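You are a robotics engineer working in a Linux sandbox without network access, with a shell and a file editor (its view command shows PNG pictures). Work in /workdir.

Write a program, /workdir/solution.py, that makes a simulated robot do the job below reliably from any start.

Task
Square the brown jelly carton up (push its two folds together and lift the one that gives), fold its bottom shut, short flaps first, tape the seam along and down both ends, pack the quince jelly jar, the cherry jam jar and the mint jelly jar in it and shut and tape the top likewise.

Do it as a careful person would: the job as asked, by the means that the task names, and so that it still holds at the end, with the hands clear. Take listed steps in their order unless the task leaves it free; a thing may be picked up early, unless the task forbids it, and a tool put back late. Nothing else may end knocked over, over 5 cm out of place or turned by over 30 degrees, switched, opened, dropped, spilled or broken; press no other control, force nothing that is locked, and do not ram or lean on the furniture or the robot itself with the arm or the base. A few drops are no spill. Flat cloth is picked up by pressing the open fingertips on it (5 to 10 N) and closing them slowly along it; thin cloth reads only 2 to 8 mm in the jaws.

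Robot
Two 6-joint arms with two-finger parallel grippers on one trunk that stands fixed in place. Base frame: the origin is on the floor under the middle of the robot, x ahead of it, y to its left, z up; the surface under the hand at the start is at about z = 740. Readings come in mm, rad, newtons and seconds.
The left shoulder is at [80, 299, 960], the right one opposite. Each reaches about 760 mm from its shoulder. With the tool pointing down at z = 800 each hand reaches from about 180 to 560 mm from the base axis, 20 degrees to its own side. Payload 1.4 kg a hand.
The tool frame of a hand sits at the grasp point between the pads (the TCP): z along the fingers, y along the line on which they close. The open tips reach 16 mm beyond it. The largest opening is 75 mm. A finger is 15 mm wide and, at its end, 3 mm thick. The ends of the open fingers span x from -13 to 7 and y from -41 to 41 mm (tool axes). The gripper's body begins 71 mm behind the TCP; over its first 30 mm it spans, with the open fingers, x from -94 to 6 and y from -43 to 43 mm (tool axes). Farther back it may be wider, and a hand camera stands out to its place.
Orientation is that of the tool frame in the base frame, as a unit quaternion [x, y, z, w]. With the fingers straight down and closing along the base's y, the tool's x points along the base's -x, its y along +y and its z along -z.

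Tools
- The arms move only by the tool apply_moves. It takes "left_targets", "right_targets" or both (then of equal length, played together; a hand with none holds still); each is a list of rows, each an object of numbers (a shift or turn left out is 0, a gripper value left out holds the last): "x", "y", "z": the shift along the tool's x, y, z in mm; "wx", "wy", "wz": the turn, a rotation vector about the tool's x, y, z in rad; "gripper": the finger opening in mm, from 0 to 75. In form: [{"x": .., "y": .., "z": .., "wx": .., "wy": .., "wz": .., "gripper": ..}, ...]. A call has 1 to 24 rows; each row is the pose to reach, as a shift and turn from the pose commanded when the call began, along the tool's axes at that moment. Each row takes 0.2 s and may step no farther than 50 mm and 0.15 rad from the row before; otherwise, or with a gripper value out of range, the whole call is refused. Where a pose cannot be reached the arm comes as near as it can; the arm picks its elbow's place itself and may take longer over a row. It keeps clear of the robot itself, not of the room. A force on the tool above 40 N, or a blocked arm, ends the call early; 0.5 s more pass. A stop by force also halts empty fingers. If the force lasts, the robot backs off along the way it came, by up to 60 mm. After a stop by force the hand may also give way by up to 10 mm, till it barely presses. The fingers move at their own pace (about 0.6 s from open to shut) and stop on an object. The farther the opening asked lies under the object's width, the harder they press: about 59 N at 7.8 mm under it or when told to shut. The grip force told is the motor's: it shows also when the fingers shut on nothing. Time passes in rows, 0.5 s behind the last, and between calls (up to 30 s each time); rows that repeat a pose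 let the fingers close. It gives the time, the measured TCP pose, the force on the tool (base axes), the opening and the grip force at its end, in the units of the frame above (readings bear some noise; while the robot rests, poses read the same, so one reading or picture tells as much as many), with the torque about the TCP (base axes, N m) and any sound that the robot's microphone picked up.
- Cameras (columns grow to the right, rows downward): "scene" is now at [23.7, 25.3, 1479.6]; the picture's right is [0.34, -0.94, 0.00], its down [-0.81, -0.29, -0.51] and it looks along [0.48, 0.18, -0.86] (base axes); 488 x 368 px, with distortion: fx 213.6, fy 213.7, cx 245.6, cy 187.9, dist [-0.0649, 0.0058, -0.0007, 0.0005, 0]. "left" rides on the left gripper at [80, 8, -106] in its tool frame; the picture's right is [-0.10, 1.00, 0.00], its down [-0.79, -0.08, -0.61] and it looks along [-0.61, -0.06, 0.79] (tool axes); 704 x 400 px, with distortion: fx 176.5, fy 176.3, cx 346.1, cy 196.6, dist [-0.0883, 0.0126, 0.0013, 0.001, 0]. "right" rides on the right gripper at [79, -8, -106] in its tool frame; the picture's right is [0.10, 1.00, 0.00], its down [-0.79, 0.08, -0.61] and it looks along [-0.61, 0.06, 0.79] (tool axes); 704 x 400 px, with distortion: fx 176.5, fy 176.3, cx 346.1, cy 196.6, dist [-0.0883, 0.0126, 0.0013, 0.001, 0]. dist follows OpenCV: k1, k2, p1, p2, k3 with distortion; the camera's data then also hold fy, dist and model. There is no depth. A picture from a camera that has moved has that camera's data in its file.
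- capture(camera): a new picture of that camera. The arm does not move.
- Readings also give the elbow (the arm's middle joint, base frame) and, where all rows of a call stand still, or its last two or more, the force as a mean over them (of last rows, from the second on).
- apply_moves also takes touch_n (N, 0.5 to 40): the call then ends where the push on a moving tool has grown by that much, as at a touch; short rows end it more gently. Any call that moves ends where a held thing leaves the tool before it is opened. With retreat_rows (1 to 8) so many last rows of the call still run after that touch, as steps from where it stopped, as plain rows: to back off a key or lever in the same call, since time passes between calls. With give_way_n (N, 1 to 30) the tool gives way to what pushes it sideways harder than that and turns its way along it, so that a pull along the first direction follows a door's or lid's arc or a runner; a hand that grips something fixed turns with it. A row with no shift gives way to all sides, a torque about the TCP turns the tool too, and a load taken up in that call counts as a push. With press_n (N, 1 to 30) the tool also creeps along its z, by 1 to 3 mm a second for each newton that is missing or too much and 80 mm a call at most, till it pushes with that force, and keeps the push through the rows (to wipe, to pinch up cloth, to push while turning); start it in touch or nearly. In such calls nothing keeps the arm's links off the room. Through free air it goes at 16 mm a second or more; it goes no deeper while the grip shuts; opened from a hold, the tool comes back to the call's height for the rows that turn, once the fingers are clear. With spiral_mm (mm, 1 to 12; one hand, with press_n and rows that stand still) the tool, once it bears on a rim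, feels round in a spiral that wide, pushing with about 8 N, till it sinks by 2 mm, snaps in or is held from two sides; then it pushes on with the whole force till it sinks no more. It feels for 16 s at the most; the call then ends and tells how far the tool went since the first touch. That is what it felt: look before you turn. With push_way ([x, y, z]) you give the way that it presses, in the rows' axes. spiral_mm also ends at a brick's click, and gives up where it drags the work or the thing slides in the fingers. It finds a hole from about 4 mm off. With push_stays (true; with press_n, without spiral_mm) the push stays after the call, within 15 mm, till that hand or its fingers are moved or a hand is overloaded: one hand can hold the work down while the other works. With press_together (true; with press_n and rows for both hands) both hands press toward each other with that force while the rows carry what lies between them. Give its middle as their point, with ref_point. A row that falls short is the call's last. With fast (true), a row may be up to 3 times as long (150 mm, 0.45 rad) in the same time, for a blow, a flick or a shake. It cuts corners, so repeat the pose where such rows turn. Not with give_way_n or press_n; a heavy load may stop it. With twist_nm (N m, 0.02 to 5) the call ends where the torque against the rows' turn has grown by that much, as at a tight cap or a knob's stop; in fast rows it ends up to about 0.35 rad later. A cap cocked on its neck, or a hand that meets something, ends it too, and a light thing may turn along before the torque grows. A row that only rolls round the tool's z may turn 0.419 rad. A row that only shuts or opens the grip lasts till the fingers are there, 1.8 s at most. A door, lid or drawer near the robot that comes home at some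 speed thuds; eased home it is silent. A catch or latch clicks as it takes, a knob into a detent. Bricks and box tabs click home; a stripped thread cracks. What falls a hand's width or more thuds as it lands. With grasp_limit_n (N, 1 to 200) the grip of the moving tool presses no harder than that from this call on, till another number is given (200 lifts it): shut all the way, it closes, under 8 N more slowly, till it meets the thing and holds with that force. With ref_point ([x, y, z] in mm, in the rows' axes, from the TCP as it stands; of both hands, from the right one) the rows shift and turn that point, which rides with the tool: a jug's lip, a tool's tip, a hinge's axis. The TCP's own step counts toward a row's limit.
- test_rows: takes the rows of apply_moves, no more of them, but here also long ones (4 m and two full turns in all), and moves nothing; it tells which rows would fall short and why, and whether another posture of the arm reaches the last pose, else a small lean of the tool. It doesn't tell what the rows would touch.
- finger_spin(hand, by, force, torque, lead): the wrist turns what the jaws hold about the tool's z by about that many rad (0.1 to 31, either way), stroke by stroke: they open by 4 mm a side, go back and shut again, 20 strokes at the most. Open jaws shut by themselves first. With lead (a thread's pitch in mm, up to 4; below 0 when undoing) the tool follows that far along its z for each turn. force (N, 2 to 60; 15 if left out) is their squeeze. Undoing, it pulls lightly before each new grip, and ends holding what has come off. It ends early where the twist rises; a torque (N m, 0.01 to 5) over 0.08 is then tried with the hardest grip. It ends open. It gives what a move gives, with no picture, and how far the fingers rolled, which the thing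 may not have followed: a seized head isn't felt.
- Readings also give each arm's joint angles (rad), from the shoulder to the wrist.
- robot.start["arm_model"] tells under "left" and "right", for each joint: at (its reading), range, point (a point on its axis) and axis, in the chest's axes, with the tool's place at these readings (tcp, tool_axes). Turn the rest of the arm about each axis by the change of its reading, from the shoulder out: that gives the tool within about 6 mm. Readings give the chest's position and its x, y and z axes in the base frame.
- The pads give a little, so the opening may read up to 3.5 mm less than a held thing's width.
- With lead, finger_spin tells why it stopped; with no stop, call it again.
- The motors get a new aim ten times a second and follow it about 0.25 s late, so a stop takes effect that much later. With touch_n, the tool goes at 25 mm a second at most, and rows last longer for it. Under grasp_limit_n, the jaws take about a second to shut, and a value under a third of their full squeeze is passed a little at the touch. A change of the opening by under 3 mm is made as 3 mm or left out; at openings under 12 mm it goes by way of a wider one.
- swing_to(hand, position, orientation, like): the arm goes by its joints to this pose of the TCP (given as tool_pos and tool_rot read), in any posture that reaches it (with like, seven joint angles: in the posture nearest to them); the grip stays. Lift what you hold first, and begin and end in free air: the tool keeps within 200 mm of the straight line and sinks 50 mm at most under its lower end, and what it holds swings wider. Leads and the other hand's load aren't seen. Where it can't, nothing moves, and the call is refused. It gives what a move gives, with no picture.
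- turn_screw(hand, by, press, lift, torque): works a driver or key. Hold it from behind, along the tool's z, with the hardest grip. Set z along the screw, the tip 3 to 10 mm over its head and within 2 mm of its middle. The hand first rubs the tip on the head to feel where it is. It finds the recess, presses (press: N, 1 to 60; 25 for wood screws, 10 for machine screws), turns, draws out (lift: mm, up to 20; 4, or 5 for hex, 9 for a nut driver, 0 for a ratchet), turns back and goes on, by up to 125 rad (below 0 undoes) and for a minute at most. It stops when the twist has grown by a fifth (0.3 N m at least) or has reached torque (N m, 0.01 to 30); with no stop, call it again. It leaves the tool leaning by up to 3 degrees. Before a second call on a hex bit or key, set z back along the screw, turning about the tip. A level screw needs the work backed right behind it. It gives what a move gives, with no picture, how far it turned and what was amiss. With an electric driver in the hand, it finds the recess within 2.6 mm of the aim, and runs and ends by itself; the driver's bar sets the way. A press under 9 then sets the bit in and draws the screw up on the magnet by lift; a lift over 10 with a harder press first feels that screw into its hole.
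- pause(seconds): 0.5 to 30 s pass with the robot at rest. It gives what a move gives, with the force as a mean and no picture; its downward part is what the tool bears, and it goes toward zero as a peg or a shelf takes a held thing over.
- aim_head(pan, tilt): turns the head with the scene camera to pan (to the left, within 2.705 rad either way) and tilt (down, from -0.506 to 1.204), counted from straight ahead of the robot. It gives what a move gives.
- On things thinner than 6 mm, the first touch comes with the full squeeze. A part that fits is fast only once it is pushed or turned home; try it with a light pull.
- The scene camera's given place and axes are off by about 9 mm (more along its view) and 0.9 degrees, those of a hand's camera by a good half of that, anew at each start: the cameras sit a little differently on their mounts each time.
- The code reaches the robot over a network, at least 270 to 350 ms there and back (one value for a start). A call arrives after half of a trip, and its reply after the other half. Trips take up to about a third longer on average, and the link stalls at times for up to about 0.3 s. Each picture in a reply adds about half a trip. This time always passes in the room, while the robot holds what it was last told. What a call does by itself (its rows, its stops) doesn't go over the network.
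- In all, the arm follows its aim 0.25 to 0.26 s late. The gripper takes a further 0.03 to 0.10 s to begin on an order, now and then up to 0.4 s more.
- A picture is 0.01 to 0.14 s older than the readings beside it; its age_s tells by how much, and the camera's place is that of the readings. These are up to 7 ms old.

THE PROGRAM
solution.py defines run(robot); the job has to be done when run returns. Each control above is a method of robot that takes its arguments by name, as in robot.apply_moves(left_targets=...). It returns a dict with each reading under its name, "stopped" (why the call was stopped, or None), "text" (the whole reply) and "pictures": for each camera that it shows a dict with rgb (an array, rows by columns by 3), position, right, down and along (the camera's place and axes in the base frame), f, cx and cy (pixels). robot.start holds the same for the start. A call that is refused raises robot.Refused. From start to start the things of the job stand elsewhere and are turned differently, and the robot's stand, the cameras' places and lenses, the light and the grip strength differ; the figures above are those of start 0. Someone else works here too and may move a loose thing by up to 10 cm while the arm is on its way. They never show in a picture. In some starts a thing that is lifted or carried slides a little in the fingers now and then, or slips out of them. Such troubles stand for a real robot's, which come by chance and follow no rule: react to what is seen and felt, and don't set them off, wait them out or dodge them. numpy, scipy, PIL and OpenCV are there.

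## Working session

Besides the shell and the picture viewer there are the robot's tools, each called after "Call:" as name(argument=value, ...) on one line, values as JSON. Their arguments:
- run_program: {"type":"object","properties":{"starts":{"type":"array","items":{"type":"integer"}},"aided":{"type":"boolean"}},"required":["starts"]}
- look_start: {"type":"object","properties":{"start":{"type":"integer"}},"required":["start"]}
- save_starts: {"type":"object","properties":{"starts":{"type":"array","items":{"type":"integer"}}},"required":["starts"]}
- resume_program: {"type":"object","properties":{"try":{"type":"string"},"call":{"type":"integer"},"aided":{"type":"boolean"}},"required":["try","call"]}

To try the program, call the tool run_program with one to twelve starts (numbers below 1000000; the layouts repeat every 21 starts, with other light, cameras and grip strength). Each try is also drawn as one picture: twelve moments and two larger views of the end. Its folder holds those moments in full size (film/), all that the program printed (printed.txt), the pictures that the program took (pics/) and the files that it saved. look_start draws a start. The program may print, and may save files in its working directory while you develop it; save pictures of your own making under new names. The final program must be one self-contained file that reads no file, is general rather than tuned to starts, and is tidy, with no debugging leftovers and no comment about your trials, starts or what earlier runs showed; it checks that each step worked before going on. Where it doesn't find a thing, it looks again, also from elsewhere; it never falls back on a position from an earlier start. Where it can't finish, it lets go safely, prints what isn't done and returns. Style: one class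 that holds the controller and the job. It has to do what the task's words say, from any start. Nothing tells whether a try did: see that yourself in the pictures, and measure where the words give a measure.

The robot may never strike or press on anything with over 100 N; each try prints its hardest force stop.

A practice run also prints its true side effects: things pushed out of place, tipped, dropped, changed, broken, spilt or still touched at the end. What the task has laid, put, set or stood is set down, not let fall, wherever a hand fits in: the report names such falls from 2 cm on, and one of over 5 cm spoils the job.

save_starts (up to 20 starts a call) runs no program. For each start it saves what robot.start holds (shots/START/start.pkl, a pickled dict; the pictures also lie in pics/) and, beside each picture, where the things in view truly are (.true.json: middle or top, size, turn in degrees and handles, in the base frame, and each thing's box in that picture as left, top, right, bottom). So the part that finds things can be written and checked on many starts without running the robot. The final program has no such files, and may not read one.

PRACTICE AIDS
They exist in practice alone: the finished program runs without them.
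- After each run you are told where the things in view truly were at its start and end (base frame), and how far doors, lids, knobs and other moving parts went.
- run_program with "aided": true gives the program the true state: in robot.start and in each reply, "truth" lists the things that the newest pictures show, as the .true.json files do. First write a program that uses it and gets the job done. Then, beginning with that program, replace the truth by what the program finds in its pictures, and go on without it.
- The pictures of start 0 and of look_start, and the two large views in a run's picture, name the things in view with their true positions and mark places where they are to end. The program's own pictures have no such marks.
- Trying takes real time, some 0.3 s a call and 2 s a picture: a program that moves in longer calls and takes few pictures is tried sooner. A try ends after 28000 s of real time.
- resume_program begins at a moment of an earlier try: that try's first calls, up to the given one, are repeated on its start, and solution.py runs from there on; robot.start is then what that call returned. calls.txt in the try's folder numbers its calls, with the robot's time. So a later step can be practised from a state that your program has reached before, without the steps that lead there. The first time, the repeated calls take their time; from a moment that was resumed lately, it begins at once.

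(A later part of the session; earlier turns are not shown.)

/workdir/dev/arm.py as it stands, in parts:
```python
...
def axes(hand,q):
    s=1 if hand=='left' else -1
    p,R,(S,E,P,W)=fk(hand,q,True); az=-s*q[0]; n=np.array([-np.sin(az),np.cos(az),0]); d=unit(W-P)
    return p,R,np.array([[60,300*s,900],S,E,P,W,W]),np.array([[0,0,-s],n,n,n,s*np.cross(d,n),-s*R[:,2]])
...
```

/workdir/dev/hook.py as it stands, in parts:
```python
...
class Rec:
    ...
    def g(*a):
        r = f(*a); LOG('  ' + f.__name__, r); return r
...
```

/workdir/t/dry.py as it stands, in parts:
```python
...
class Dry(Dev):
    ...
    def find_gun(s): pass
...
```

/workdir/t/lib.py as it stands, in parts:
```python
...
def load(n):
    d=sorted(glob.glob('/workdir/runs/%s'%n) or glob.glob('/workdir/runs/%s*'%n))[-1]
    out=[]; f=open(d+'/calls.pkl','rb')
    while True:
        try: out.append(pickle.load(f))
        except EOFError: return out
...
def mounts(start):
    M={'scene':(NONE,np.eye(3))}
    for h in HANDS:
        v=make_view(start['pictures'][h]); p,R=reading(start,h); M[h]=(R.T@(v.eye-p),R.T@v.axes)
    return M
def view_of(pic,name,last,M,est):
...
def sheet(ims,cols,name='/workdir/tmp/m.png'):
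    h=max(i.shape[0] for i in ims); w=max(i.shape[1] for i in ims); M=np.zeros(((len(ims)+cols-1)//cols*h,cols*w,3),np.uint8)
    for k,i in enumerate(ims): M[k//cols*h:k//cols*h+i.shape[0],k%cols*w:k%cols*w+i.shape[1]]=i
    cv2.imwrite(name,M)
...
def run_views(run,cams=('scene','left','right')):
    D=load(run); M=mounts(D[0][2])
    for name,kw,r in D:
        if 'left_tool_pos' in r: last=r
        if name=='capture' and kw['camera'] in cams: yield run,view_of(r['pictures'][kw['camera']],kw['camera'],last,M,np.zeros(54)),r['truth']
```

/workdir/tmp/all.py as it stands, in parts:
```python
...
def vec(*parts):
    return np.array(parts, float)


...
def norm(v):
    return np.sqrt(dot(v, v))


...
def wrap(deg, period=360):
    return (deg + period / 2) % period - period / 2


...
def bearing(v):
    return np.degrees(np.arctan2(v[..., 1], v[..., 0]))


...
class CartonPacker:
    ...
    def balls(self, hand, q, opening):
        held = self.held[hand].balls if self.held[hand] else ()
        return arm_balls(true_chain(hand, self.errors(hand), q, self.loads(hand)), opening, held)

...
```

```bash
cd /workdir; cat src/b_vision.py; cat t/lib.py; cat t/ed.py; cat v.py
```

```text
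# ---------------------------------------------------------------- pictures

def make_view(picture):
    """A picture's camera, and its colours as log ratios that are zero on the grey table."""
    rgb = cv2.GaussianBlur(picture['rgb'].astype(np.float32), (0, 0), 0.6) + 2
    red, green, blue = np.log(rgb).transpose(2, 0, 1)
    warm, lime, light = red - blue, green - (red + blue) / 2, rgb.mean(2)
    grey = (light > 60) & (rgb.max(2) < 245) & (np.abs(warm) < 0.4)
    cast = np.percentile(warm[grey], 25) if grey.any() else 0
    table = grey & (warm <= cast + 0.05)
    tint, shade = (np.median(lime[table]), np.median(light[table])) if table.any() else (0, 128)
    axes = np.column_stack([picture['right'], picture['down'], picture['along']])
    return SimpleNamespace(
        eye=np.array(picture['position'], float), axes=Rotation.from_matrix(axes).as_matrix(),
        focal=vec(picture['f'], picture.get('fy', picture['f'])), centre=vec(picture['cx'], picture['cy']),
        dist=np.array(picture['dist'], float), light=np.log(light), table_light=float(np.log(shade)),
        warm=(warm - cast).astype(np.float32), lime=(lime - tint).astype(np.float32),
        brown=(rgb[..., 0] * np.exp(-cast) - rgb[..., 2]).astype(np.float32))


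def distort(view, x):
    k1, k2, p1, p2, k3 = view.dist
    r2, a, b = dot(x, x)[..., None], x[..., :1], x[..., 1:]
    skew = np.concatenate([2 * p1 * a * b + p2 * (r2 + 2 * a * a), p1 * (r2 + 2 * b * b) + 2 * p2 * a * b], -1)
    return x * (1 + r2 * (k1 + r2 * (k2 + r2 * k3))) + skew


def project(view, points):
    local = (points - view.eye) @ view.axes
    depth = np.maximum(local[..., 2], 1e-3 + norm(local[..., :2]) / 3.5)
    return distort(view, local[..., :2] / depth[..., None]) * view.focal + view.centre


def in_picture(view, pixels, border=3):
    return ((pixels > border) & (pixels < np.array(view.light.shape[::-1]) - 1 - border)).all(-1)


def sample(image, pixels):
    grid = np.asarray(pixels, np.float32).reshape(-1, pixels.shape[-2], 2)
    return cv2.remap(image, grid, None, cv2.INTER_LINEAR, borderMode=cv2.BORDER_REPLICATE).reshape(pixels.shape[:-1])


def in_sight(view, points, border=3):
    """Whether the points are in the picture and not behind the robot's arms or stand."""
    centres, radii = view.balls
    rays, offsets = unit(points - view.eye), centres - view.eye
    depth = rays @ offsets.T
    hidden = (dot(offsets, offsets) - depth ** 2 < radii ** 2) & (depth > 0)
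    hidden &= depth - radii < norm(points - view.eye)[..., None]
    share = np.clip((900 - points[..., 2]) / np.maximum(view.eye[2] - points[..., 2], 1), 0, 1)
    clear = points[..., 0] + share * (view.eye[0] - points[..., 0]) > 160
    return in_picture(view, project(view, points), border) & clear & ~hidden.any(-1)


def plan_view(middle, half, cell, z):
    """A square grid of points at height z."""
    steps = np.arange(-half, half + cell / 2, cell)
    return level(middle, z) + steps[:, None, None] * EX + steps[None, :, None] * EY


def peak(profiles):
    """The place of each row's maximum, between its samples, and its height."""
    rows, k = np.arange(len(profiles)), np.clip(profiles.argmax(1), 1, profiles.shape[1] - 2)
    before, at, after = (profiles[rows, k + d] for d in (-1, 0, 1))
    return k + np.clip((before - after) / np.minimum(2 * (before - 2 * at + after), -1e-6), -1, 1), profiles.max(1)


def rim_points(panels, rim, lift):
    chosen = panels[rim[:, 0].astype(int)]
    normal = unit(cross(chosen[:, 1], chosen[:, 2]))
    return chosen[:, 0] + (rim[:, None, 1:3] @ chosen[:, 1:])[:, 0] + lift[:, None] * normal


def rim_edges(view, panels, rim):
    """Where rim points appear: lift to the face that shows, point, outward direction in space and in the picture."""
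    chosen = panels[rim[:, 0].astype(int)]
    normal = unit(cross(chosen[:, 1], chosen[:, 2]))
    outward = unit((rim[:, None, 3:5] @ chosen[:, 1:])[:, 0])
    tangent = cross(normal, outward)
    beside = unit(cross(rim_points(panels, rim, np.zeros(len(rim))) - view.eye, tangent))
    beside *= np.sign(dot(beside, outward))[:, None]
    lift = 1.5 * np.sign(dot(view.eye - chosen[:, 0], normal))
    points = rim_points(panels, rim, lift)
    pixels = project(view, points)
    across = unit(project(view, points + tangent) - pixels)[:, ::-1] * [1, -1]
    return lift, points, beside, across * np.sign(dot(project(view, points + beside) - pixels, across))[:, None]


def match_outline(view, panels, reach):
    """The carton's outline points, and how many pixels farther out its brown ends near each (nan: nowhere)."""
    lift, points, beside, across = rim_edges(view, panels, RIM)
    shown = TOP_LAYER if np.ptp(panels[:, 0, 2]) < 15 else np.arange(12)
    keep = in_sight(view, points, 6) & np.isin(RIM[:, 0], shown)
    for gap in (2, 9):
        keep &= np.isinf(hits(panels[shown], view.eye, points + gap * beside - view.eye).min(1))
    rim, lift, points, across = RIM[keep], lift[keep], points[keep], across[keep]
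    if not len(rim):
        return rim, lift, points, across, np.zeros(0)
    steps = np.arange(-reach - 3, reach + 7.1, 0.5)
    line = project(view, points)[:, None] + steps[:, None] * across[:, None]
    warm, light, brown = (sample(image, line) for image in (view.warm, view.light, view.brown))
    grey = (warm < 0.28) & (light > np.log(45))
    ends = (warm[:, :-20] > 0.42) & (grey[:, 12:-8] | grey[:, 20:] & (shown is TOP_LAYER))
    place, height = peak(np.where(ends, brown[:, 4:-16] - brown[:, 8:-12], 0))
    return rim, lift, points, across, np.where(height > 6, steps[6] + place / 2, np.nan)


def brown_mask(view):
    return (view.warm > 0.42) & (view.lime < 0.17) & (view.lime > -0.12) & (view.light > np.log(25))


def silhouette(view, panels):
    mask = np.zeros(view.light.shape, np.uint8)
    for quad in np.round(project(view, panel_corners(panels)) * 8).astype(np.int32):
        cv2.fillConvexPoly(mask, quad, 1, shift=3)
    return mask


def centroid(mask):
    moments = cv2.moments(mask, True)
    return vec(moments['m10'], moments['m01']) / max(moments['m00'], 1)


def carton_blob(view):
    """The largest brown patch over the working area."""
    mask = cv2.morphologyEx(brown_mask(view).astype(np.uint8), cv2.MORPH_CLOSE, np.ones((3, 3), np.uint8))
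    count, labels = cv2.connectedComponents(cv2.morphologyEx(mask, cv2.MORPH_OPEN, np.ones((5, 5), np.uint8)))
    area = plan_view(vec(450, 0), 600, 10, TABLE + 30)[35:86]
    votes = np.bincount(np.round(sample(labels.astype(np.float32), project(view, area))).astype(int).ravel(),
                        minlength=count + 1)
    blob = (labels == 1 + votes[1:].argmax()).astype(np.uint8)
    outlines = cv2.findContours(blob, cv2.RETR_EXTERNAL, cv2.CHAIN_APPROX_SIMPLE)[0]
    return cv2.drawContours(blob, outlines, -1, 1, -1)


def overlay(view, blob, stance, state):
    """The state shifted so that its silhouette is centred on the blob, and how well the two then overlap."""
    state, target = state.copy(), centroid(blob)
    for _ in range(3):
        mask = silhouette(view, carton_panels(stance, state))
        middle = carton_middle(stance, state)
        slope = (project(view, middle + np.eye(3)[:2]) - project(view, middle)).T
        shift = np.linalg.solve(slope, target - centroid(mask))
        if norm(shift) < 3:
            break
        state[:2] += np.clip(shift, -250, 250)
    return np.count_nonzero(mask & blob) / max(np.count_nonzero(mask | blob), 1), state


def slot_depth(view, state):
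    """How dark the slots between the flaps are where a flat carton in this state has them on top."""
    along, across = heading(state[2]), heading(state[2] + 90)
    slots = level(state, TABLE + 11) - 35 * along + np.r_[-118:-58:5, 63:123:5][:, None, None] * across
    light = sample(view.light, project(view, slots + np.arange(-15, 16, 1.5)[:, None] * along))
    return np.median(np.median(light, 1) - light[:, 6:-6].min(1))


def flap_angle(view, stance, state, flap, least, most):
    """The angle of an upper flap at which its free edges best lie on edges that no other panel accounts for."""
    rim = RIM[(RIM[:, 0] == 8 + flap) & (RIM[:, 2] > 0.2)]
    angles, state, scores = np.arange(least, most + 1, 2.0), state.copy(), []
    others = np.delete(carton_panels(stance, state), 8 + flap, 0)
    for state[8 + flap] in angles:
        _, points, beside, across = rim_edges(view, carton_panels(stance, state), rim)
        inner, outer = (hits(others, view.eye, points + gap * beside - view.eye) for gap in (-6, 6))
        behind = [np.where(np.isfinite(depths.min(1)), depths.argmin(1), -1) for depths in (inner, outer)]
        shown = in_sight(view, points) & (inner.min(1) > 0.99)
        line = project(view, points)[:, None] + vec(-1, 1)[:, None] * across[:, None]
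        light, warm = sample(view.light, line), sample(view.warm, line)
        contrast = np.tanh((np.abs(np.diff(light)) + np.abs(np.diff(warm)))[:, 0] / 0.3) - 0.25
        scores.append((contrast * (behind[0] == behind[1]) - (warm[:, 0] < 0.2))[shown].sum())
    return angles[np.argmax(scores)]


def climb(score, start, steps):
    """A local maximum of score and its height, found by steps that are halved again and again."""
    best, top = start, score(start)
    for size in np.repeat([1, 1 / 2, 1 / 4, 1 / 8], [12, 4, 4, 4]):
        trials = best + size * np.r_[np.diag(steps), -np.diag(steps)]
        scores = [score(trial) for trial in trials]
        if max(scores) > top:
            best, top = trials[np.argmax(scores)], max(scores)
    return best, top


def ramp(value, low, high):
    return np.clip((value - low) / (high - low), 0, 1).astype(np.float32)


def look_up(view, image, points):
    """The image at points in space, zero where they are out of sight."""
    return sample(image, project(view, points)) * in_sight(view, points)


def edge_strength(view, inside, outside):
    pixels = project(view, np.stack([inside, outside], -2))
    return np.mean(sum(np.diff(sample(image, pixels)) ** 2 for image in (view.light, view.warm, view.lime)) ** 0.4)


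def find_jars(view, middle, half):
    """Standing jars near a place, by their gold or glaring lids, the clearest first."""
    gold = ramp(view.lime - 0.15 * view.warm, 0.03, 0.07) * ramp(view.warm - 1.3 * view.lime, 0, 0.1)
    lid = np.maximum(gold, ramp(view.light - view.table_light, 0.3, 0.45))
    grid, disc = plan_view(middle, half, 4, JAR_TOP), norm(plan_view(NONE, 24, 4, 0)) < 23
    filled = cv2.filter2D(sample(lid, project(view, grid)), -1, disc / disc.sum())
    places, filled = grid[filled > 0.6], filled[filled > 0.6]
    if not len(places):
        return []
    away = bearing(places - view.eye)[:, None]
    spokes = heading(away + np.arange(-110, 111, 10))
    scores = (filled - sample(lid, project(view, places[:, None] + 37 * spokes)).mean(1)) * in_sight(view, places)
    jars = []
    while scores.max() > 0.45:
        k = scores.argmax()
        gap = 0.6 * norm(places[k] - view.eye) / view.focal[0]
        inside, outside = (LID_RADIUS - gap) * spokes[k], (LID_RADIUS + gap) * spokes[k]
        at = level(climb(lambda xy: edge_strength(view, level(xy, JAR_TOP) + inside, level(xy, JAR_TOP) + outside),
                         places[k, :2], vec(1, 1))[0], JAR_TOP)
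        body = project(view, at - 26 * heading(away[k] + np.arange(-45, 46, 15)) - np.r_[22:66:6][:, None, None] * UP)
        jars.append(SimpleNamespace(at=at, score=scores[k], green=np.percentile(sample(view.lime, body), 70),
                                    orange=np.percentile(sample(view.brown, body), 70),
                                    slant=norm((at - view.eye)[:2]) / (view.eye[2] - JAR_TOP)))
        scores[norm(places - places[k]) < 48] = 0
    return jars


def find_gun(view, middle, half):
    """The lying tape gun near a place, by its blue handle and hub and its roll; one find for each side that fits."""
    blue, orange = ramp(-view.warm, 0.1, 0.25), ramp(view.warm, 0.3, 0.45)
    patch = plan_view(NONE, 80, 5, 0).reshape(-1, 3)
    bar, hub, ring = patch[np.abs(patch[:, 1]) <= 35], patch[norm(patch) < 35], patch[np.abs(norm(patch) - 44) < 7]
    weight = np.clip(np.minimum(1.4 - np.abs(bar[:, 1]) / 18, 5 - np.abs(bar[:, 0]) / 14), -0.5, 1)
    weight /= weight.clip(0).sum()

    def score(pose, side):
        R = lying_axes(pose[2], side)
        handle = level(pose, GUN_HEIGHT)
        top = level(handle + R @ (HUB - HANDLE), GUN_HEIGHT + HUB[2])
        return (look_up(view, blue, handle + bar @ R.T) @ weight + 0.6 * look_up(view, blue, top + hub).mean()
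                + 0.4 * look_up(view, orange - blue, top + ring).mean()) / 2

    grid = plan_view(middle, half, 6, GUN_HEIGHT)
    mask = (sample(blue, project(view, grid)) > 0.5) & in_picture(view, project(view, grid))
    _, labels, stats, _ = cv2.connectedComponentsWithStats(mask.astype(np.uint8))
    spots = [grid[labels == k].mean(0)[:2] for k in np.argsort(-stats[:, 4])[:6] if k and stats[k, 4] > 20]
    guesses = [np.r_[spot, yaw] for spot in spots for yaw in range(0, 360, 15)]
    guns = []
    for side in (1, -1) if guesses else ():
        guess = max(guesses, key=lambda pose: score(pose, side))
        pose, height = climb(lambda pose: score(pose, side), guess, vec(6, 6, 3))
        axes = lying_axes(pose[2], side)
        guns.append(SimpleNamespace(at=level(pose, GUN_HEIGHT) - axes @ HANDLE, axes=axes, score=height))
    return [gun for gun in guns if gun.score > 0.5]


def hub_shift(view, at, axes):
    """How far the held gun's hub is from where it should be, along the gun's axes."""
    spokes = heading(np.arange(0, 360, 10)) @ axes.T
    hub = at + axes @ HUB
    spokes = spokes[in_picture(view, project(view, hub + 40 * spokes), 8)]

    def score(shift, gap):
        inner, outer = (sample(view.warm, project(view, hub + axes @ shift + (36 + g) * spokes)) for g in (-gap, gap))
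        return np.mean(np.tanh(outer / 0.3) - np.tanh(inner / 0.3))

    shift = NONE
    for gap in (9, 4, 1.5):
        shift, fit = climb(lambda shift: score(shift, gap), shift, np.full(3, gap / 3))
    return shift if fit > 0.8 else np.full(3, np.inf)


def taped(view, middle, along, across, span):
    """The share of a stretch on the carton's face that differs in colour from the card on both sides of it."""
    points = middle + np.linspace(*span, 12)[:, None, None] * along + vec(-44, -8, 8, 44)[:, None] * across
    points = points[in_sight(view, points).all(1)]
    if len(points) < 6:
        return np.nan
    colours = np.stack([sample(image, project(view, points)) for image in (view.light, view.warm, view.lime)], -1)
    return np.mean(dot(colours[:, 1] - colours[:, 0], colours[:, 2] - colours[:, 3]) > 0.07 ** 2)


def bare_table(view, grid):
    """Which points of a plan view show the grey table."""
    pixels = project(view, grid)
    warm, lime, light = (sample(cv2.GaussianBlur(image, (0, 0), 1), pixels)
                         for image in (view.warm, view.lime, view.light - view.table_light))
    return (np.abs(warm) < 0.1) & (np.abs(lime) < 0.05) & (light > -0.6) & (light < 0.4) & in_sight(view, grid)


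# ---------------------------------------------------------------- calibration

# One estimate holds each arm's errors with its camera's, those of the scene camera, and the carton's state.
PARTS = {'left': np.arange(18), 'right': 18 + np.arange(18), 'scene': 36 + np.arange(6)}
CARTON = 42 + np.arange(12)
ARM_SPREAD = np.repeat([0.035, 5, 0.02, 1, 0.006], [6, 3, 3, 3, 3])
SPREAD = np.r_[ARM_SPREAD, ARM_SPREAD, 5, 5, 9, 0.01, 0.01, 0.01, np.zeros(12)]
JITTER = np.repeat([1.2, 0.005], 3)     # of a hand's camera from one picture to the next


def place_camera(view, estimate, jitter=np.zeros(6)):
    errors = estimate[PARTS[view.name]]
    p, R = view.told if view.name == 'scene' else true_chain(view.name, errors, view.q, view.loads)[:2]
    twist = rodrigues(errors[-3:] + jitter[3:])
    view.eye = p + R @ (TIP + twist @ (view.mount[0] - TIP) + errors[-6:-3] + jitter[:3])
    view.axes = R @ twist @ view.mount[1]


def camera_mount(views):
    """The place of a hand's camera in its tool's axes, from where the dark corners of the open fingers show."""
    view, light = views[0], np.mean([view.light for view in views], 0)
    view.eye, view.axes = view.mount
    corners, steps, seen = vec((5, 39, 14.5), (5, -39, 14.5)), np.arange(1.5, 8)[:, None], []
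    for corner in corners:
        mirror, pixel = np.sign(corner), project(view, corner)
        edges = project(view, corner + mirror * [-1.5 * EY - steps * EX, EY + steps * vec(0, 0.5, -2)]) - pixel
        across = unit(edges[:, -1:] - edges[:, :1])[..., ::-1] * [1, -1]
        across *= np.sign(dot(across, edges[:, -1:] - edges[::-1, -1:]))[..., None]

        def score(at):
            outer, inner = (sample(light, at[..., None, None, :] + edges + s * across) for s in (1, -1))
            return np.tanh(2 * (outer - inner)).mean((-1, -2))

        trials = pixel + vec(*product(range(-18, 19), repeat=2))
        seen.append(climb(score, trials[score(trials).argmax()], vec(0.5, 0.5))[0])

    def misses(eye):
        view.eye = eye
        return (project(view, corners) - seen).ravel()

    return least_squares(misses, view.eye).x, view.axes


def refine(view, stance, estimate, covariance):
    """Updates the estimate from the carton's outline. Also gives the share of the outline that then fits."""
    size = len(estimate)
    start = np.r_[estimate, np.zeros(6)]
    prior = np.diag(np.r_[np.zeros(size), (JITTER * (0.15 if view.name == 'scene' else 1)) ** 2])
    prior[:size, :size] = covariance
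    spread = np.sqrt(np.diag(prior))
    active = [k for k in np.r_[PARTS[view.name], CARTON, size:size + 6] if spread[k] > 0]

    def panels_at(x):
        place_camera(view, x, x[size:])
        return carton_panels(stance, x[CARTON])

    def seen_at(x):
        points = rim_points(panels_at(x), rim, lift)
        return dot(project(view, points), across)

    x, reach = start, 28
    for _ in range(7):
        rim, lift, _, across, offset = match_outline(view, panels_at(x), reach)
        found = np.isfinite(offset)
        if found.sum() < 20:
            return estimate, covariance, 0
        slopes, now = np.zeros((len(rim), size + 6)), seen_at(x)
        for k in active:
            slopes[:, k] = (seen_at(x + 0.01 * spread[k] * (np.arange(size + 6) == k)) - now) / (0.01 * spread[k])
        slopes, miss = slopes[found], offset[found]
        wanted, expected = miss + slopes @ (x - start), slopes @ prior @ slopes.T
        reach = min(reach, 2 + 3 * np.sqrt(np.median(np.diag(expected))))
        for scale in (reach / 2, reach / 4, reach / 6):
            noise = 0.4 ** 2 * max(1, found.sum() / 30) * (1 + (miss / max(scale, 0.6)) ** 2) * max(1, scale / 2)
            gain = np.linalg.solve(expected + np.diag(noise), slopes @ prior).T
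            x = start + gain @ wanted
            miss = wanted - slopes @ (x - start)
        reach = max(3, round(reach * 0.6))
    panels_at(x)
    after = (prior - gain @ slopes @ prior)[:size, :size]
    return x[:size], (after + after.T) / 2, np.count_nonzero(np.abs(miss) < 1.2) / len(rim)
import pickle,glob,sys,time
exec(open('/workdir/src/a_geometry.py').read()); exec(open('/workdir/src/b_vision.py').read())
np.set_printoptions(precision=1,suppress=True,linewidth=190)
def load(n):
    d=sorted(glob.glob('/workdir/runs/%s'%n) or glob.glob('/workdir/runs/%s*'%n))[-1]
    out=[]; f=open(d+'/calls.pkl','rb')
    while True:
        try: out.append(pickle.load(f))
        except EOFError: return out
def reading(r,h): return np.array(r[h+'_tool_pos']),Rotation.from_quat(r[h+'_tool_rot']).as_matrix()
def mounts(start):
    M={'scene':(NONE,np.eye(3))}
    for h in HANDS:
        v=make_view(start['pictures'][h]); p,R=reading(start,h); M[h]=(R.T@(v.eye-p),R.T@v.axes)
    return M
def view_of(pic,name,last,M,est):
    v=make_view(pic); v.name=name; v.mount=M[name]; v.told=(v.eye,v.axes); v.loads=[]; v.rgb=pic['rgb']
    if name!='scene':
        R=v.axes@M[name][1].T; v.q=solve(name,v.eye-R@M[name][0],R)[0]
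    place_camera(v,est); C=[];Rr=[]
    for h in HANDS:
        c,r=arm_balls(true_chain(h,est[PARTS[h]],solve(h,*reading(last,h))[0]),last[h+'_grip_width'])
        if h==name: c,r=c[:8],r[:8]
        C.append(c);Rr.append(r)
    v.balls=(np.concatenate(C),np.concatenate(Rr)); return v
def truth_flat(r):
    for t in r.get('truth',[]):
        if t['name']=='brown jelly carton inside':
            return np.r_[(np.array(t['top'])+turn(UP,t['yaw'])@[75,44,0])[:2],t['yaw']]
def draw(v,panels,im=None,sc=2):
    im=cv2.resize(v.rgb[...,::-1].copy(),None,fx=sc,fy=sc,interpolation=cv2.INTER_CUBIC)
    rim,lift,pts,across,off=match_outline(v,panels,3)
    for p,o in zip(project(v,pts),off): cv2.circle(im,tuple(np.round((p+.5)*sc-.5).astype(int)),1,(0,255,0) if abs(o)<1.2 else (0,0,255),-1)
    return im
def sheet(ims,cols,name='/workdir/tmp/m.png'):
    h=max(i.shape[0] for i in ims); w=max(i.shape[1] for i in ims); M=np.zeros(((len(ims)+cols-1)//cols*h,cols*w,3),np.uint8)
    for k,i in enumerate(ims): M[k//cols*h:k//cols*h+i.shape[0],k%cols*w:k%cols*w+i.shape[1]]=i
    cv2.imwrite(name,M)
def truth_state(r,psi_hint=None):
    """stance, state from the truth; unknown flaps nan"""
    T={t['name'].replace('brown jelly carton ',''):t for t in r.get('truth',[])}
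    a=[T[k]['now'] if k!='back wall' else 180-T[k]['now'] for k in('left wall','right wall','back wall') if k in T]
    deg=a[0] if a else 90; e=vec(cos(deg),0,sin(deg)); mid={'front':-75*e,'right':110*EX,'back':75*e,'left':-110*EX}; A=[];B=[];fl=[]
    for k,m in mid.items():
        h=50.5 if k in('front','back') else 46.75
        if k+' wall' in T: A.append(m*1.015); B.append(T[k+' wall']['centre'])
        for e2,sg in(('bottom',-1),('top',1)):
            n='%s %s flap'%(k,e2)
            if n in T: A.append(m+sg*h*EY); B.append(T[n]['pivot']); fl.append((np.array(T[n]['pivot']),T[n]['now']))
    if 'brown jelly carton' in T: A.append(mid['front']); B.append(T['brown jelly carton']['centre'])
    if len(A)<3: return None,None
    A=np.array(A);B=np.array(B,float); R=Rotation.align_vectors(B-B.mean(0),A-A.mean(0))[0].as_matrix(); o=B.mean(0)-R@A.mean(0)
    if R[2,2]>.99: stance='lying'; psi=bearing(R[:,0])
    elif abs(R[2,1])>.99:
        stance='stilted' if o[2]>830 else 'upright'; psi=bearing(R[:,0])
        if psi_hint is not None: psi=psi_hint+wrap(psi-psi_hint,180)
        else: psi=psi%180 if psi%180>45 else psi%180+180
        if R[2,1]<0: deg=180-deg
    elif abs(R[2,0])>.99: stance='on end'; psi=bearing(R[:,1])-90
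    else: return 'tilted',np.r_[o,deg]
    st=np.r_[o[:2],psi,deg,np.zeros(8)]; P=carton_panels(stance,st); hinge=P[4:,0]+P[4:,1]/2; st[4:]=np.nan
    for p,now in fl: st[4+norm(hinge-p).argmin()]=now
    if abs(carton_middle(stance,st)[2]-o[2])>6: return 'lifted',np.r_[o,deg]
    return stance,st
import json
def start_views(cams=('scene','left','right')):
    for k in range(20):
        S=pickle.load(open('/workdir/shots/%d/start.pkl'%k,'rb')); M=mounts(S)
        for cam in cams:
            yield 's%d'%k,view_of(S['pictures'][cam],cam,S,M,np.zeros(54)),json.load(open('/workdir/shots/%d/pics/000_%s.true.json'%(k,cam)))['things']
def run_views(run,cams=('scene','left','right')):
    D=load(run); M=mounts(D[0][2])
    for name,kw,r in D:
        if 'left_tool_pos' in r: last=r
        if name=='capture' and kw['camera'] in cams: yield run,view_of(r['pictures'][kw['camera']],kw['camera'],last,M,np.zeros(54)),r['truth']

def sub(f,a,b,n=1):
    s=open('/workdir/src/'+f).read(); assert s.count(a)>=1,(f,a); open('/workdir/src/'+f,'w').write(s.replace(a,b) if n==0 else s.replace(a,b,n))
def between(f,a,b,new):
    s=open('/workdir/src/'+f).read(); i=s.index(a); j=s.index(b,i); open('/workdir/src/'+f,'w').write(s[:i]+new+s[j:])
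#!/usr/bin/env python3
"""v.py run cols scale name[:x0,y0,x1,y1] ...  (hand pictures are turned by 180 degrees; crop applies after turning)"""
import sys,glob,cv2,numpy as np
run=sorted(glob.glob('/workdir/runs/%s*'%sys.argv[1]))[-1] if sys.argv[1]!='L' else sorted(glob.glob('/workdir/runs/*'),key=lambda x:int(x.split('/')[-1].split('_')[0]))[-1]
cols=int(sys.argv[2]); sc=float(sys.argv[3]); ims=[]
for a in sys.argv[4:]:
    n,_,crop=a.partition(':')
    for f in sorted(glob.glob(run+'/pics/'+n+'*.png')) or sorted(glob.glob(run+'/'+n+'*.png')):
        if '000_' in f and n.startswith('*'): continue
        i=cv2.imread(f)
        if '/pics/' in f and 'scene' not in f: i=cv2.rotate(i,cv2.ROTATE_180)
        if crop:
            x0,y0,x1,y1=map(int,crop.split(',')); i=i[y0:y1,x0:x1]
        i=cv2.resize(i,None,fx=sc,fy=sc,interpolation=cv2.INTER_CUBIC if sc>1 else cv2.INTER_AREA)
        cv2.putText(i,f.split('/')[-1][:-4],(3,14),cv2.FONT_HERSHEY_SIMPLEX,0.5,(0,255,255),1)
        ims.append(i)
h=max(i.shape[0] for i in ims); w=max(i.shape[1] for i in ims); rows=(len(ims)+cols-1)//cols
M=np.zeros((rows*h,min(cols,len(ims))*w,3),np.uint8)
for k,i in enumerate(ims):
    r,c=divmod(k,cols); M[r*h:r*h+i.shape[0],c*w:c*w+i.shape[1]]=i
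cv2.imwrite('/workdir/tmp/m.png',M); print(run,len(ims),M.shape)
```

```bash
cd /workdir; ls runs | tail -12; for s in 1 8; do echo "--- $s"; grep -v '^    #' runs/068_start$s/log.txt | sed -n '/== 5/,$p' | cut -c1-220 | head -40; done
```

```text
065_start14
065_start6
066_start0
067_start0
068_start1
068_start14
068_start3
068_start4
068_start5
068_start7
068_start8
068_start9
--- 1
== 5 lay the tape gun ready call 132 t=243 cpu=12
  #135 pick right [ 549.6 -581.   764. ] z [0.49, 0.08, -0.87] | quin[237 341 776] cher[ 233 -259  776] mint[ 314 -523  776] blue[ 589 -556  769]y10
    width 21.7
  #141 release right [ 465.4 -600.2  764. ] width 21.7
  #149 gun [ 429. -526.  769.] 93 1 | blue[ 493 -563  769]y30
TROUBLE #153 the tape gun is not where it was ['<lambda>:1776', 'carry_gun:1689', 'take_gun:1675']
  #158 gun [ 430. -521.  769.] 93 1 | blue[ 493 -563  769]y30
TROUBLE #162 the tape gun is not where it was ['<lambda>:1776', 'carry_gun:1689', 'take_gun:1675']
TROUBLE #171 the tape gun is not where it was ['<lambda>:1776', 'carry_gun:1689', 'take_gun:1675']
TROUBLE #180 the tape gun is not where it was ['<lambda>:1776', 'carry_gun:1689', 'take_gun:1675']
TROUBLE #189 the tape gun is not where it was ['<lambda>:1776', 'carry_gun:1689', 'take_gun:1675']
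== END call 191 t=338
--- 8
== 5 lay the tape gun ready call 135 t=239 cpu=13
  #138 pick right [ 487.6 -531.4  764. ] z [0.26, 0.04, -0.97] | quin[255 345 776] cher[388 501 776] mint[ 588 -303  776] blue[ 539 -506  769]y10
    width 21.8
  #144 release right [ 437.  -567.7  764. ] width 21.8
  #152 gun [ 486. -537.  769.] 90 1 | blue[ 463 -520  769]y46
TROUBLE #156 the tape gun is not where it was ['<lambda>:1776', 'carry_gun:1689', 'take_gun:1675']
TROUBLE #165 the tape gun is not where it was ['<lambda>:1776', 'carry_gun:1689', 'take_gun:1675']
  #173 pick right [ 439. -569.  764.] z [-0.18, -0.18, -0.97] | quin[255 345 776] cher[388 501 776] mint[ 588 -303  776] blue[ 463 -520  769]y46
    width 21.8
  #179 release right [ 437.  -567.7  764. ] width 21.8
  #185 gun [ 449. -517.  769.] 66 -1 | blue[ 459 -522  769]y45
TROUBLE #185 no hand reaches there ['<lambda>:1776', 'carry_gun:1688', 'best:1392']
  #189 gun [ 481. -538.  769.] 90 1 | blue[ 459 -522  769]y45
TROUBLE #193 the tape gun is not where it was ['<lambda>:1776', 'carry_gun:1689', 'take_gun:1675']
TROUBLE #202 the tape gun is not where it was ['<lambda>:1776', 'carry_gun:1689', 'take_gun:1675']
== END call 204 t=345
```

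```bash
cd /workdir; ls runs/068_start1/pics | tail -22 | tr '\n' ' '; cat > t/g1.py <<'E'
exec(open('/workdir/t/lib.py').read())
run=sys.argv[1]; a,b=int(sys.argv[2]),int(sys.argv[3])
D=load(run); M=mounts(D[0][2]); ims=[]
for n,(name,kw,r) in enumerate(D):
    if 'left_tool_pos' in r: last=r
    if name=='capture' and a<=n<=b:
        v=view_of(r['pictures'][kw['camera']],kw['camera'],last,M,np.zeros(54))
        T=[t for t in r['truth'] if 'gun' in t['name']]
        G=find_gun(v,vec(550,-250),600)
        print(n,kw['camera'],[(g.at,round(bearing(g.axes[:,0])),g.axes[2,2],round(g.score,2)) for g in G],[(t['centre'],t['yaw']) for t in T])
        im=v.rgb[...,::-1].copy()
        ims.append(cv2.resize(im,None,fx=1.5,fy=1.5) if kw['camera']=='scene' else im)
sheet(ims[:6],2)
E
python3 t/g1.py 068_start1 144 160
```

```text
197_left.json 197_left.png 200_right.json 200_right.png 201_scene.json 201_scene.png 204_scene.json 204_scene.png 206_left.json 206_left.png 209_right.json 209_right.png 210_scene.json 210_scene.png 213_scene.json 213_scene.png 215_left.json 215_left.png 218_right.json 218_right.png 219_scene.json 219_scene.png 147 scene [] [([493.0, -563.0, 769.0], 30.0)]
149 left [(array([ 434.3, -495.7,  769. ]), 90, np.float64(1.0), np.float64(0.54)), (array([ 492.2, -505.6,  769. ]), 75, np.float64(-1.0), np.float64(0.57))] [([493.0, -563.0, 769.0], 30.0)]
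152 right [(array([ 493.4, -549.6,  769. ]), 30, np.float64(0.9999999999999999), np.float64(0.81)), (array([ 494.5, -550.6,  769. ]), 60, np.float64(-1.0), np.float64(0.71))] [([493.0, -563.0, 769.0], 30.0)]
153 scene [(array([ 491.1, -569.7,  769. ]), 30, np.float64(1.0), np.float64(0.75)), (array([ 490.9, -569.1,  769. ]), 57, np.float64(-1.0), np.float64(0.64))] [([493.0, -563.0, 769.0], 30.0)]
156 scene [] [([493.0, -563.0, 769.0], 30.0)]
158 left [(array([ 433.2, -495.9,  769. ]), 90, np.float64(1.0), np.float64(0.54)), (array([ 491.1, -507.4,  769. ]), 73, np.float64(-1.0), np.float64(0.57))] [([493.0, -563.0, 769.0], 30.0)]
```

View /workdir/tmp/m.png

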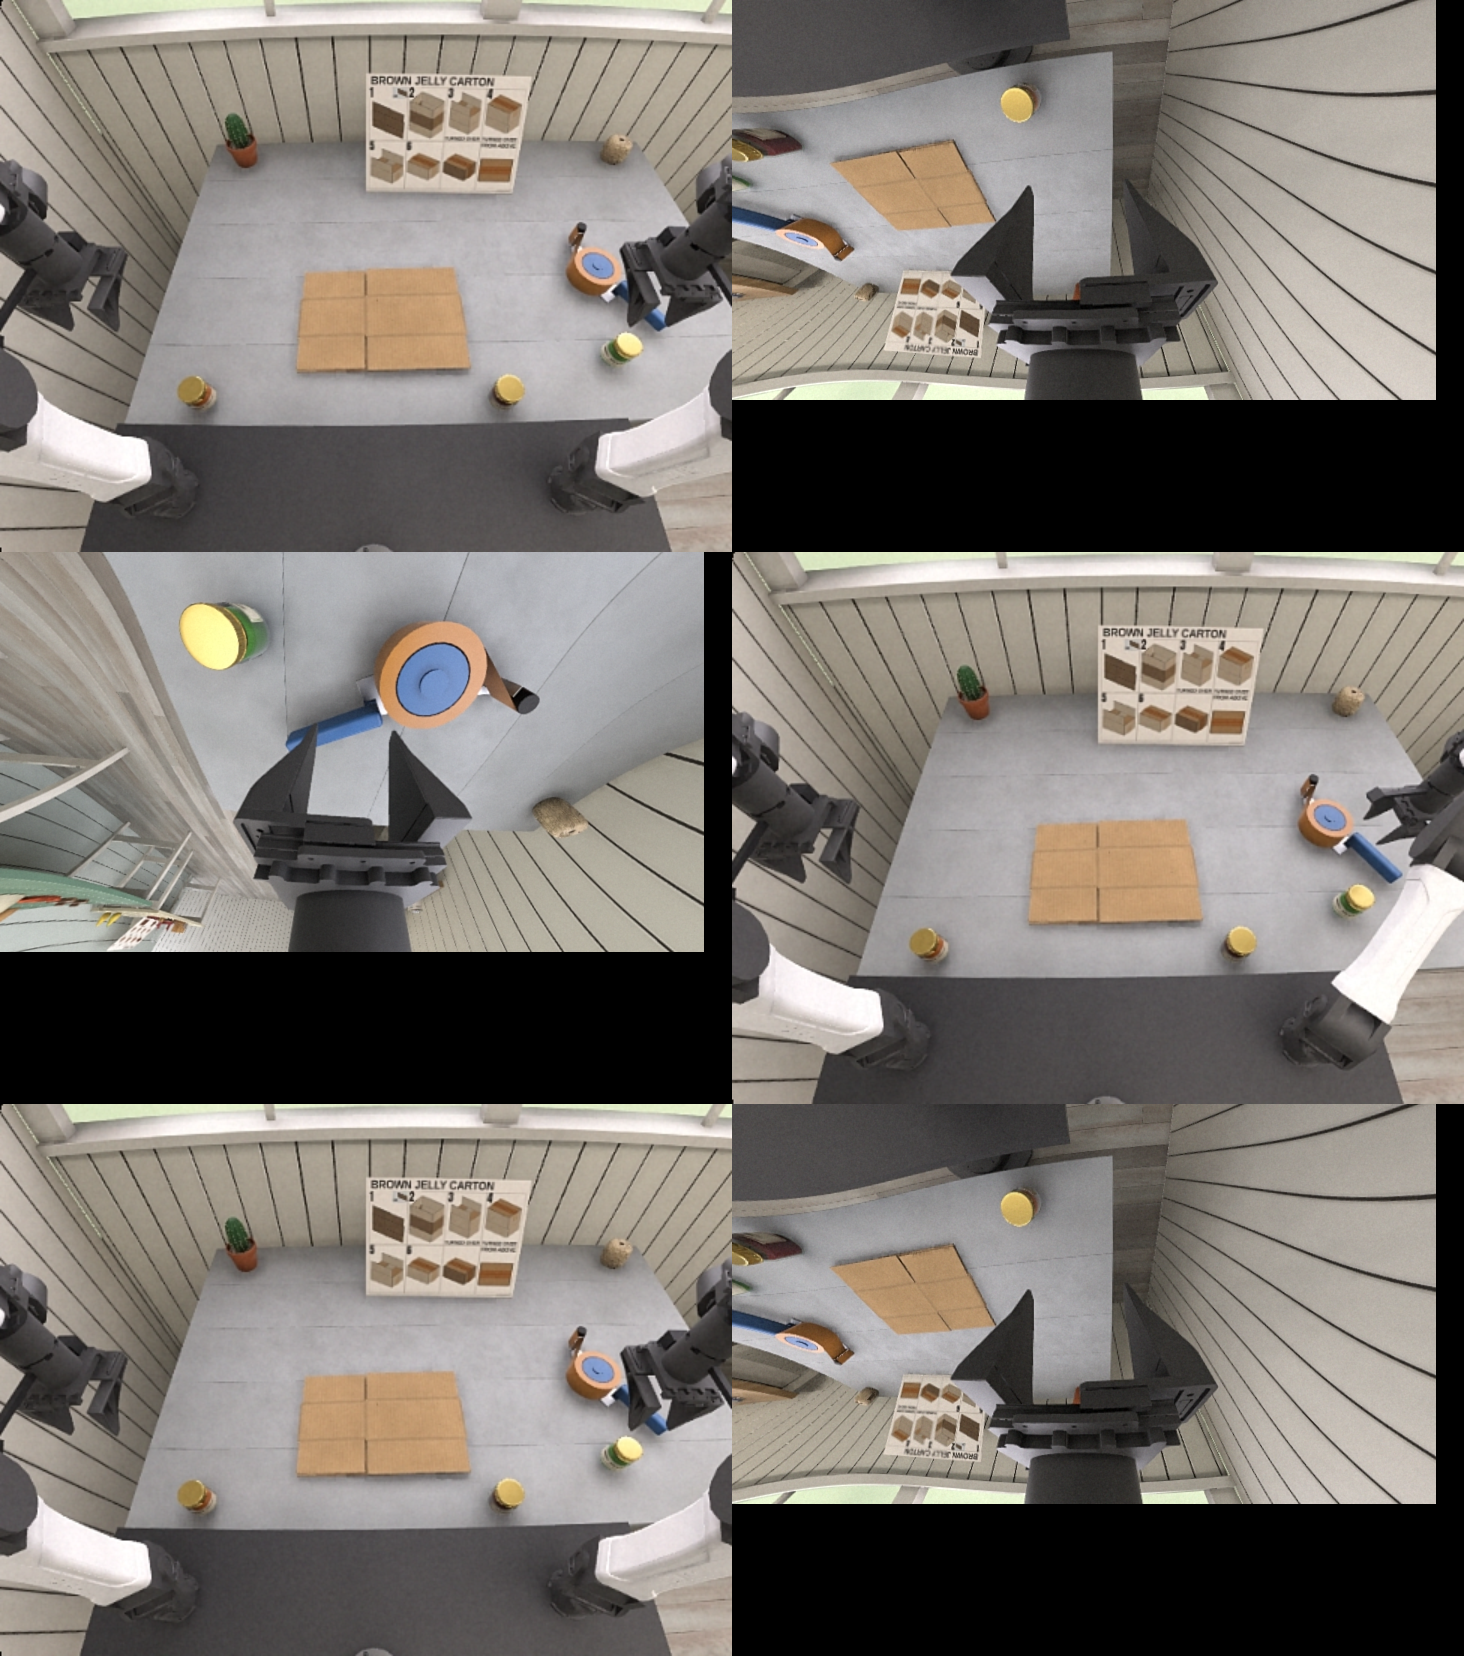

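```bash
cd /workdir; cat > t/g2.py <<'E'
exec(open('/workdir/t/lib.py').read())
import collections
rows=[]
for s in (1,3,4,5,7,8,9,14):
    run='068_start%d'%s
    est=pickle.load(open(sorted(glob.glob('/workdir/runs/%s/state_*.pkl'%run))[-1],'rb')) if 0 else None
    seen=set()
    for _,v,truth in run_views(run):
        T=[t for t in truth if 'gun' in t['name']]
        if not T or abs(T[0]['centre'][2]-769)>4: continue
        key=(v.name,tuple((v.eye/15).round()),tuple(np.round(np.array(T[0]['centre'])/5)),tuple((v.balls[0][-9]/30).round()))
        if key in seen: continue
        seen.add(key)
        G=find_gun(v,vec(550,-250),600)
        if not G: continue
        g=max(G,key=lambda g:g.score)
        slant=norm((g.at-v.eye)[:2])/(v.eye[2]-769)
        e=norm(g.at-T[0]['centre']); ey=wrap(bearing(g.axes[:,0])-T[0]['yaw'])
        rows.append((g.score,slant,e,ey,g.axes[2,2],v.name=='scene',g.score-min(x.score for x in G)))
R=np.array(rows); print(len(R))
bad=(np.abs(R[:,3])>9)|(R[:,4]<0)
for lo,hi in ((0,1),(1,1.4),(1.4,1.8),(1.8,2.3),(2.3,9)):
    for a,b in ((.5,.6),(.6,.65),(.65,.7),(.7,.75),(.75,1)):
        m=(R[:,1]>=lo)&(R[:,1]<hi)&(R[:,0]>=a)&(R[:,0]<b)
        if m.any(): print('slant',lo,hi,'score',a,b,'n',m.sum(),'scene',int(R[m,5].sum()),'bad',(bad&m).sum())
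E
time python3 t/g2.py; for s in 4 14; do echo "--- $s"; grep -v '^    #' runs/068_start$s/log.txt | sed -n '/== 18/,$p' | cut -c1-200 | head -24; done
```

```text
130
slant 0 1 score 0.5 0.6 n 2 scene 1 bad 1
slant 0 1 score 0.6 0.65 n 2 scene 1 bad 0
slant 0 1 score 0.65 0.7 n 2 scene 2 bad 0
slant 0 1 score 0.7 0.75 n 5 scene 1 bad 0
slant 0 1 score 0.75 1 n 20 scene 13 bad 0
slant 1 1.4 score 0.5 0.6 n 4 scene 2 bad 0
slant 1 1.4 score 0.6 0.65 n 3 scene 0 bad 0
slant 1 1.4 score 0.65 0.7 n 1 scene 1 bad 0
slant 1 1.4 score 0.7 0.75 n 1 scene 1 bad 0
slant 1 1.4 score 0.75 1 n 11 scene 5 bad 0
slant 1.4 1.8 score 0.6 0.65 n 1 scene 0 bad 0
slant 1.4 1.8 score 0.65 0.7 n 1 scene 0 bad 0
slant 1.4 1.8 score 0.75 1 n 2 scene 0 bad 1
slant 1.8 2.3 score 0.5 0.6 n 4 scene 0 bad 2
slant 1.8 2.3 score 0.6 0.65 n 3 scene 0 bad 3
slant 1.8 2.3 score 0.65 0.7 n 2 scene 0 bad 0
slant 1.8 2.3 score 0.7 0.75 n 2 scene 0 bad 2
slant 1.8 2.3 score 0.75 1 n 2 scene 0 bad 2
slant 2.3 9 score 0.5 0.6 n 18 scene 0 bad 18
slant 2.3 9 score 0.6 0.65 n 21 scene 0 bad 20
slant 2.3 9 score 0.65 0.7 n 12 scene 0 bad 11
slant 2.3 9 score 0.7 0.75 n 5 scene 0 bad 5
slant 2.3 9 score 0.75 1 n 6 scene 0 bad 3
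--- 4
== 18 shut and tape the top call 464 t=972 cpu=36
  #464 jars  | quin[403  74 783] cher[411   5 782]t9 mint[463  22 779] blue[ 608 -431  769]y46
  flaps [48. 80.] true [446.2  10.2 792.4] 147.4 open 87 tilt 0 fb=90 ft=49 rb=89 rt=89 bb=90 bt=86 lb=90 lt=95
TROUBLE #501 the tape gun is not where it was ['seal:1725', 'take_gun:1675']
  #505 measure scene 0.75 upright [439.  105.7 125.6  86.6] | true [435.1 111.1 792.3] 126.9 open 87 tilt 0 fb=90 ft=47 rb=89 rt=88 bb=90 bt=40
   !! #522 apply_moves stopped in row 6 (right hand): the arm was blocked (hand on something outside); the commanded pose is now the measured one ['stopped in row 6 (right hand): the arm was blocked (
TROUBLE #522 stopped in row 6 (right hand): the arm was blocked (hand on something outside); the commanded pose is now the measured one ['seal:1724', 'fold_long_flaps:1628', 'fold_in_turn:1621', 'foll
  flaps [100.  86.] true [435.7 111.4 792.3] 126.7 open 87 tilt 0 fb=90 ft=90 rb=89 rt=90 bb=90 bt=89 lb=90 lt=95
TROUBLE #566 the tape gun is not where it was ['seal:1725', 'take_gun:1675']
  #570 measure scene 0.78 upright [437.9 109.5 124.5  86.5] | true [434.5 115.1 792.3] 125.2 open 87 tilt 0 fb=90 ft=53 rb=89 rt=88 bb=90 bt=42
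   !! #587 apply_moves stopped in row 6 (right hand): the arm was blocked (hand on something outside); the commanded pose is now the measured one ['stopped in row 6 (right hand): the arm was blocked (
TROUBLE #587 stopped in row 6 (right hand): the arm was blocked (hand on something outside); the commanded pose is now the measured one ['seal:1724', 'fold_long_flaps:1628', 'fold_in_turn:1621', 'foll
   !! #611 apply_moves stopped in row 6 (right hand): the arm was blocked (hand on something outside); the commanded pose is now the measured one ['stopped in row 6 (right hand): the arm was blocked (
TROUBLE #611 stopped in row 6 (right hand): the arm was blocked (hand on something outside); the commanded pose is now the measured one ['seal:1724', 'fold_long_flaps:1628', 'fold_in_turn:1621', 'foll
== END call 617 t=1254
--- 14
== 18 shut and tape the top call 461 t=962 cpu=37
  #461 jars  | quin[413  70 783] cher[415   9 783] mint[471  16 779] blue[ 501 -530  769]y30
  #461 gun [ 490. -525.  769.] 29 1 | blue[ 501 -530  769]y30
  flaps [86. 82.] true [460.5   6.2 792.3] 147.5 open 87 tilt 0 fb=90 ft=90 rb=89 rt=90 bb=90 bt=90 lb=90 lt=95
TROUBLE #498 the tape gun is not where it was ['seal:1725', 'take_gun:1675']
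  #503 measure scene 0.79 upright [446.1  97.1 126.1  86.3] | true [454.8  97.3 792.3] 126.1 open 87 tilt 0 ft=53 rb=89 rt=88 bb=90 bt=41
  #505 gun [ 427. -487.  769.] 91 1 | blue[ 501 -530  769]y30
TROUBLE #509 the tape gun is not where it was ['seal:1704', 'carry_gun:1689', 'take_gun:1675']
  #512 gun [ 490. -523.  769.] 30 1 | blue[ 501 -530  769]y30
   !! #529 apply_moves stopped in row 6 (right hand): the arm was blocked (hand on something outside); the commanded pose is now the measured one ['stopped in row 6 (right hand): the arm was blocked (
TROUBLE #529 stopped in row 6 (right hand): the arm was blocked (hand on something outside); the commanded pose is now the measured one ['seal:1724', 'fold_long_flaps:1628', 'fold_in_turn:1621', 'foll
   !! #553 apply_moves stopped in row 6 (right hand): the arm was blocked (hand on something outside); the commanded pose is now the measured one ['stopped in row 6 (right hand): the arm was blocked (
TROUBLE #553 stopped in row 6 (right hand): the arm was blocked (hand on something outside); the commanded pose is now the measured one ['seal:1724', 'fold_long_flaps:1628', 'fold_in_turn:1621', 'foll
  flaps [80. 70.] true [455.9  96.9 792.2] 126.2 open 87 tilt 0 ft=85 rt=89 bt=73 lt=95
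  #596 pick right [ 458.8 -560.8  764. ] z [0.3, 0.17, -0.94] | mint[468 102 779] blue[ 501 -530  769]y30
    width 21.8
  hub_shift [ 0.1 -0.3  3. ]
   !! #610 apply_moves None ['heard: rip, snap, rip, rip']
   !! #613 apply_moves None ['heard: rip, snap']
   !! #614 apply_moves stopped in row 3 (left hand): the arm was blocked; the commanded pose is now the measured one ['stopped in row 3 (left hand): the arm was blocked; the commanded pose is now the 
TROUBLE #614 stopped in row 3 (left hand): the arm was blocked; the commanded pose is now the measured one ['seal:1734', 'follow:866', 'move:863', 'play:1916', 'play:847']
  #617 release right [ 458.8 -560.8  764. ] width 21.8
== END call 625 t=1272
real	1m32.539s
user	1m29.430s
sys	0m0.833s
```

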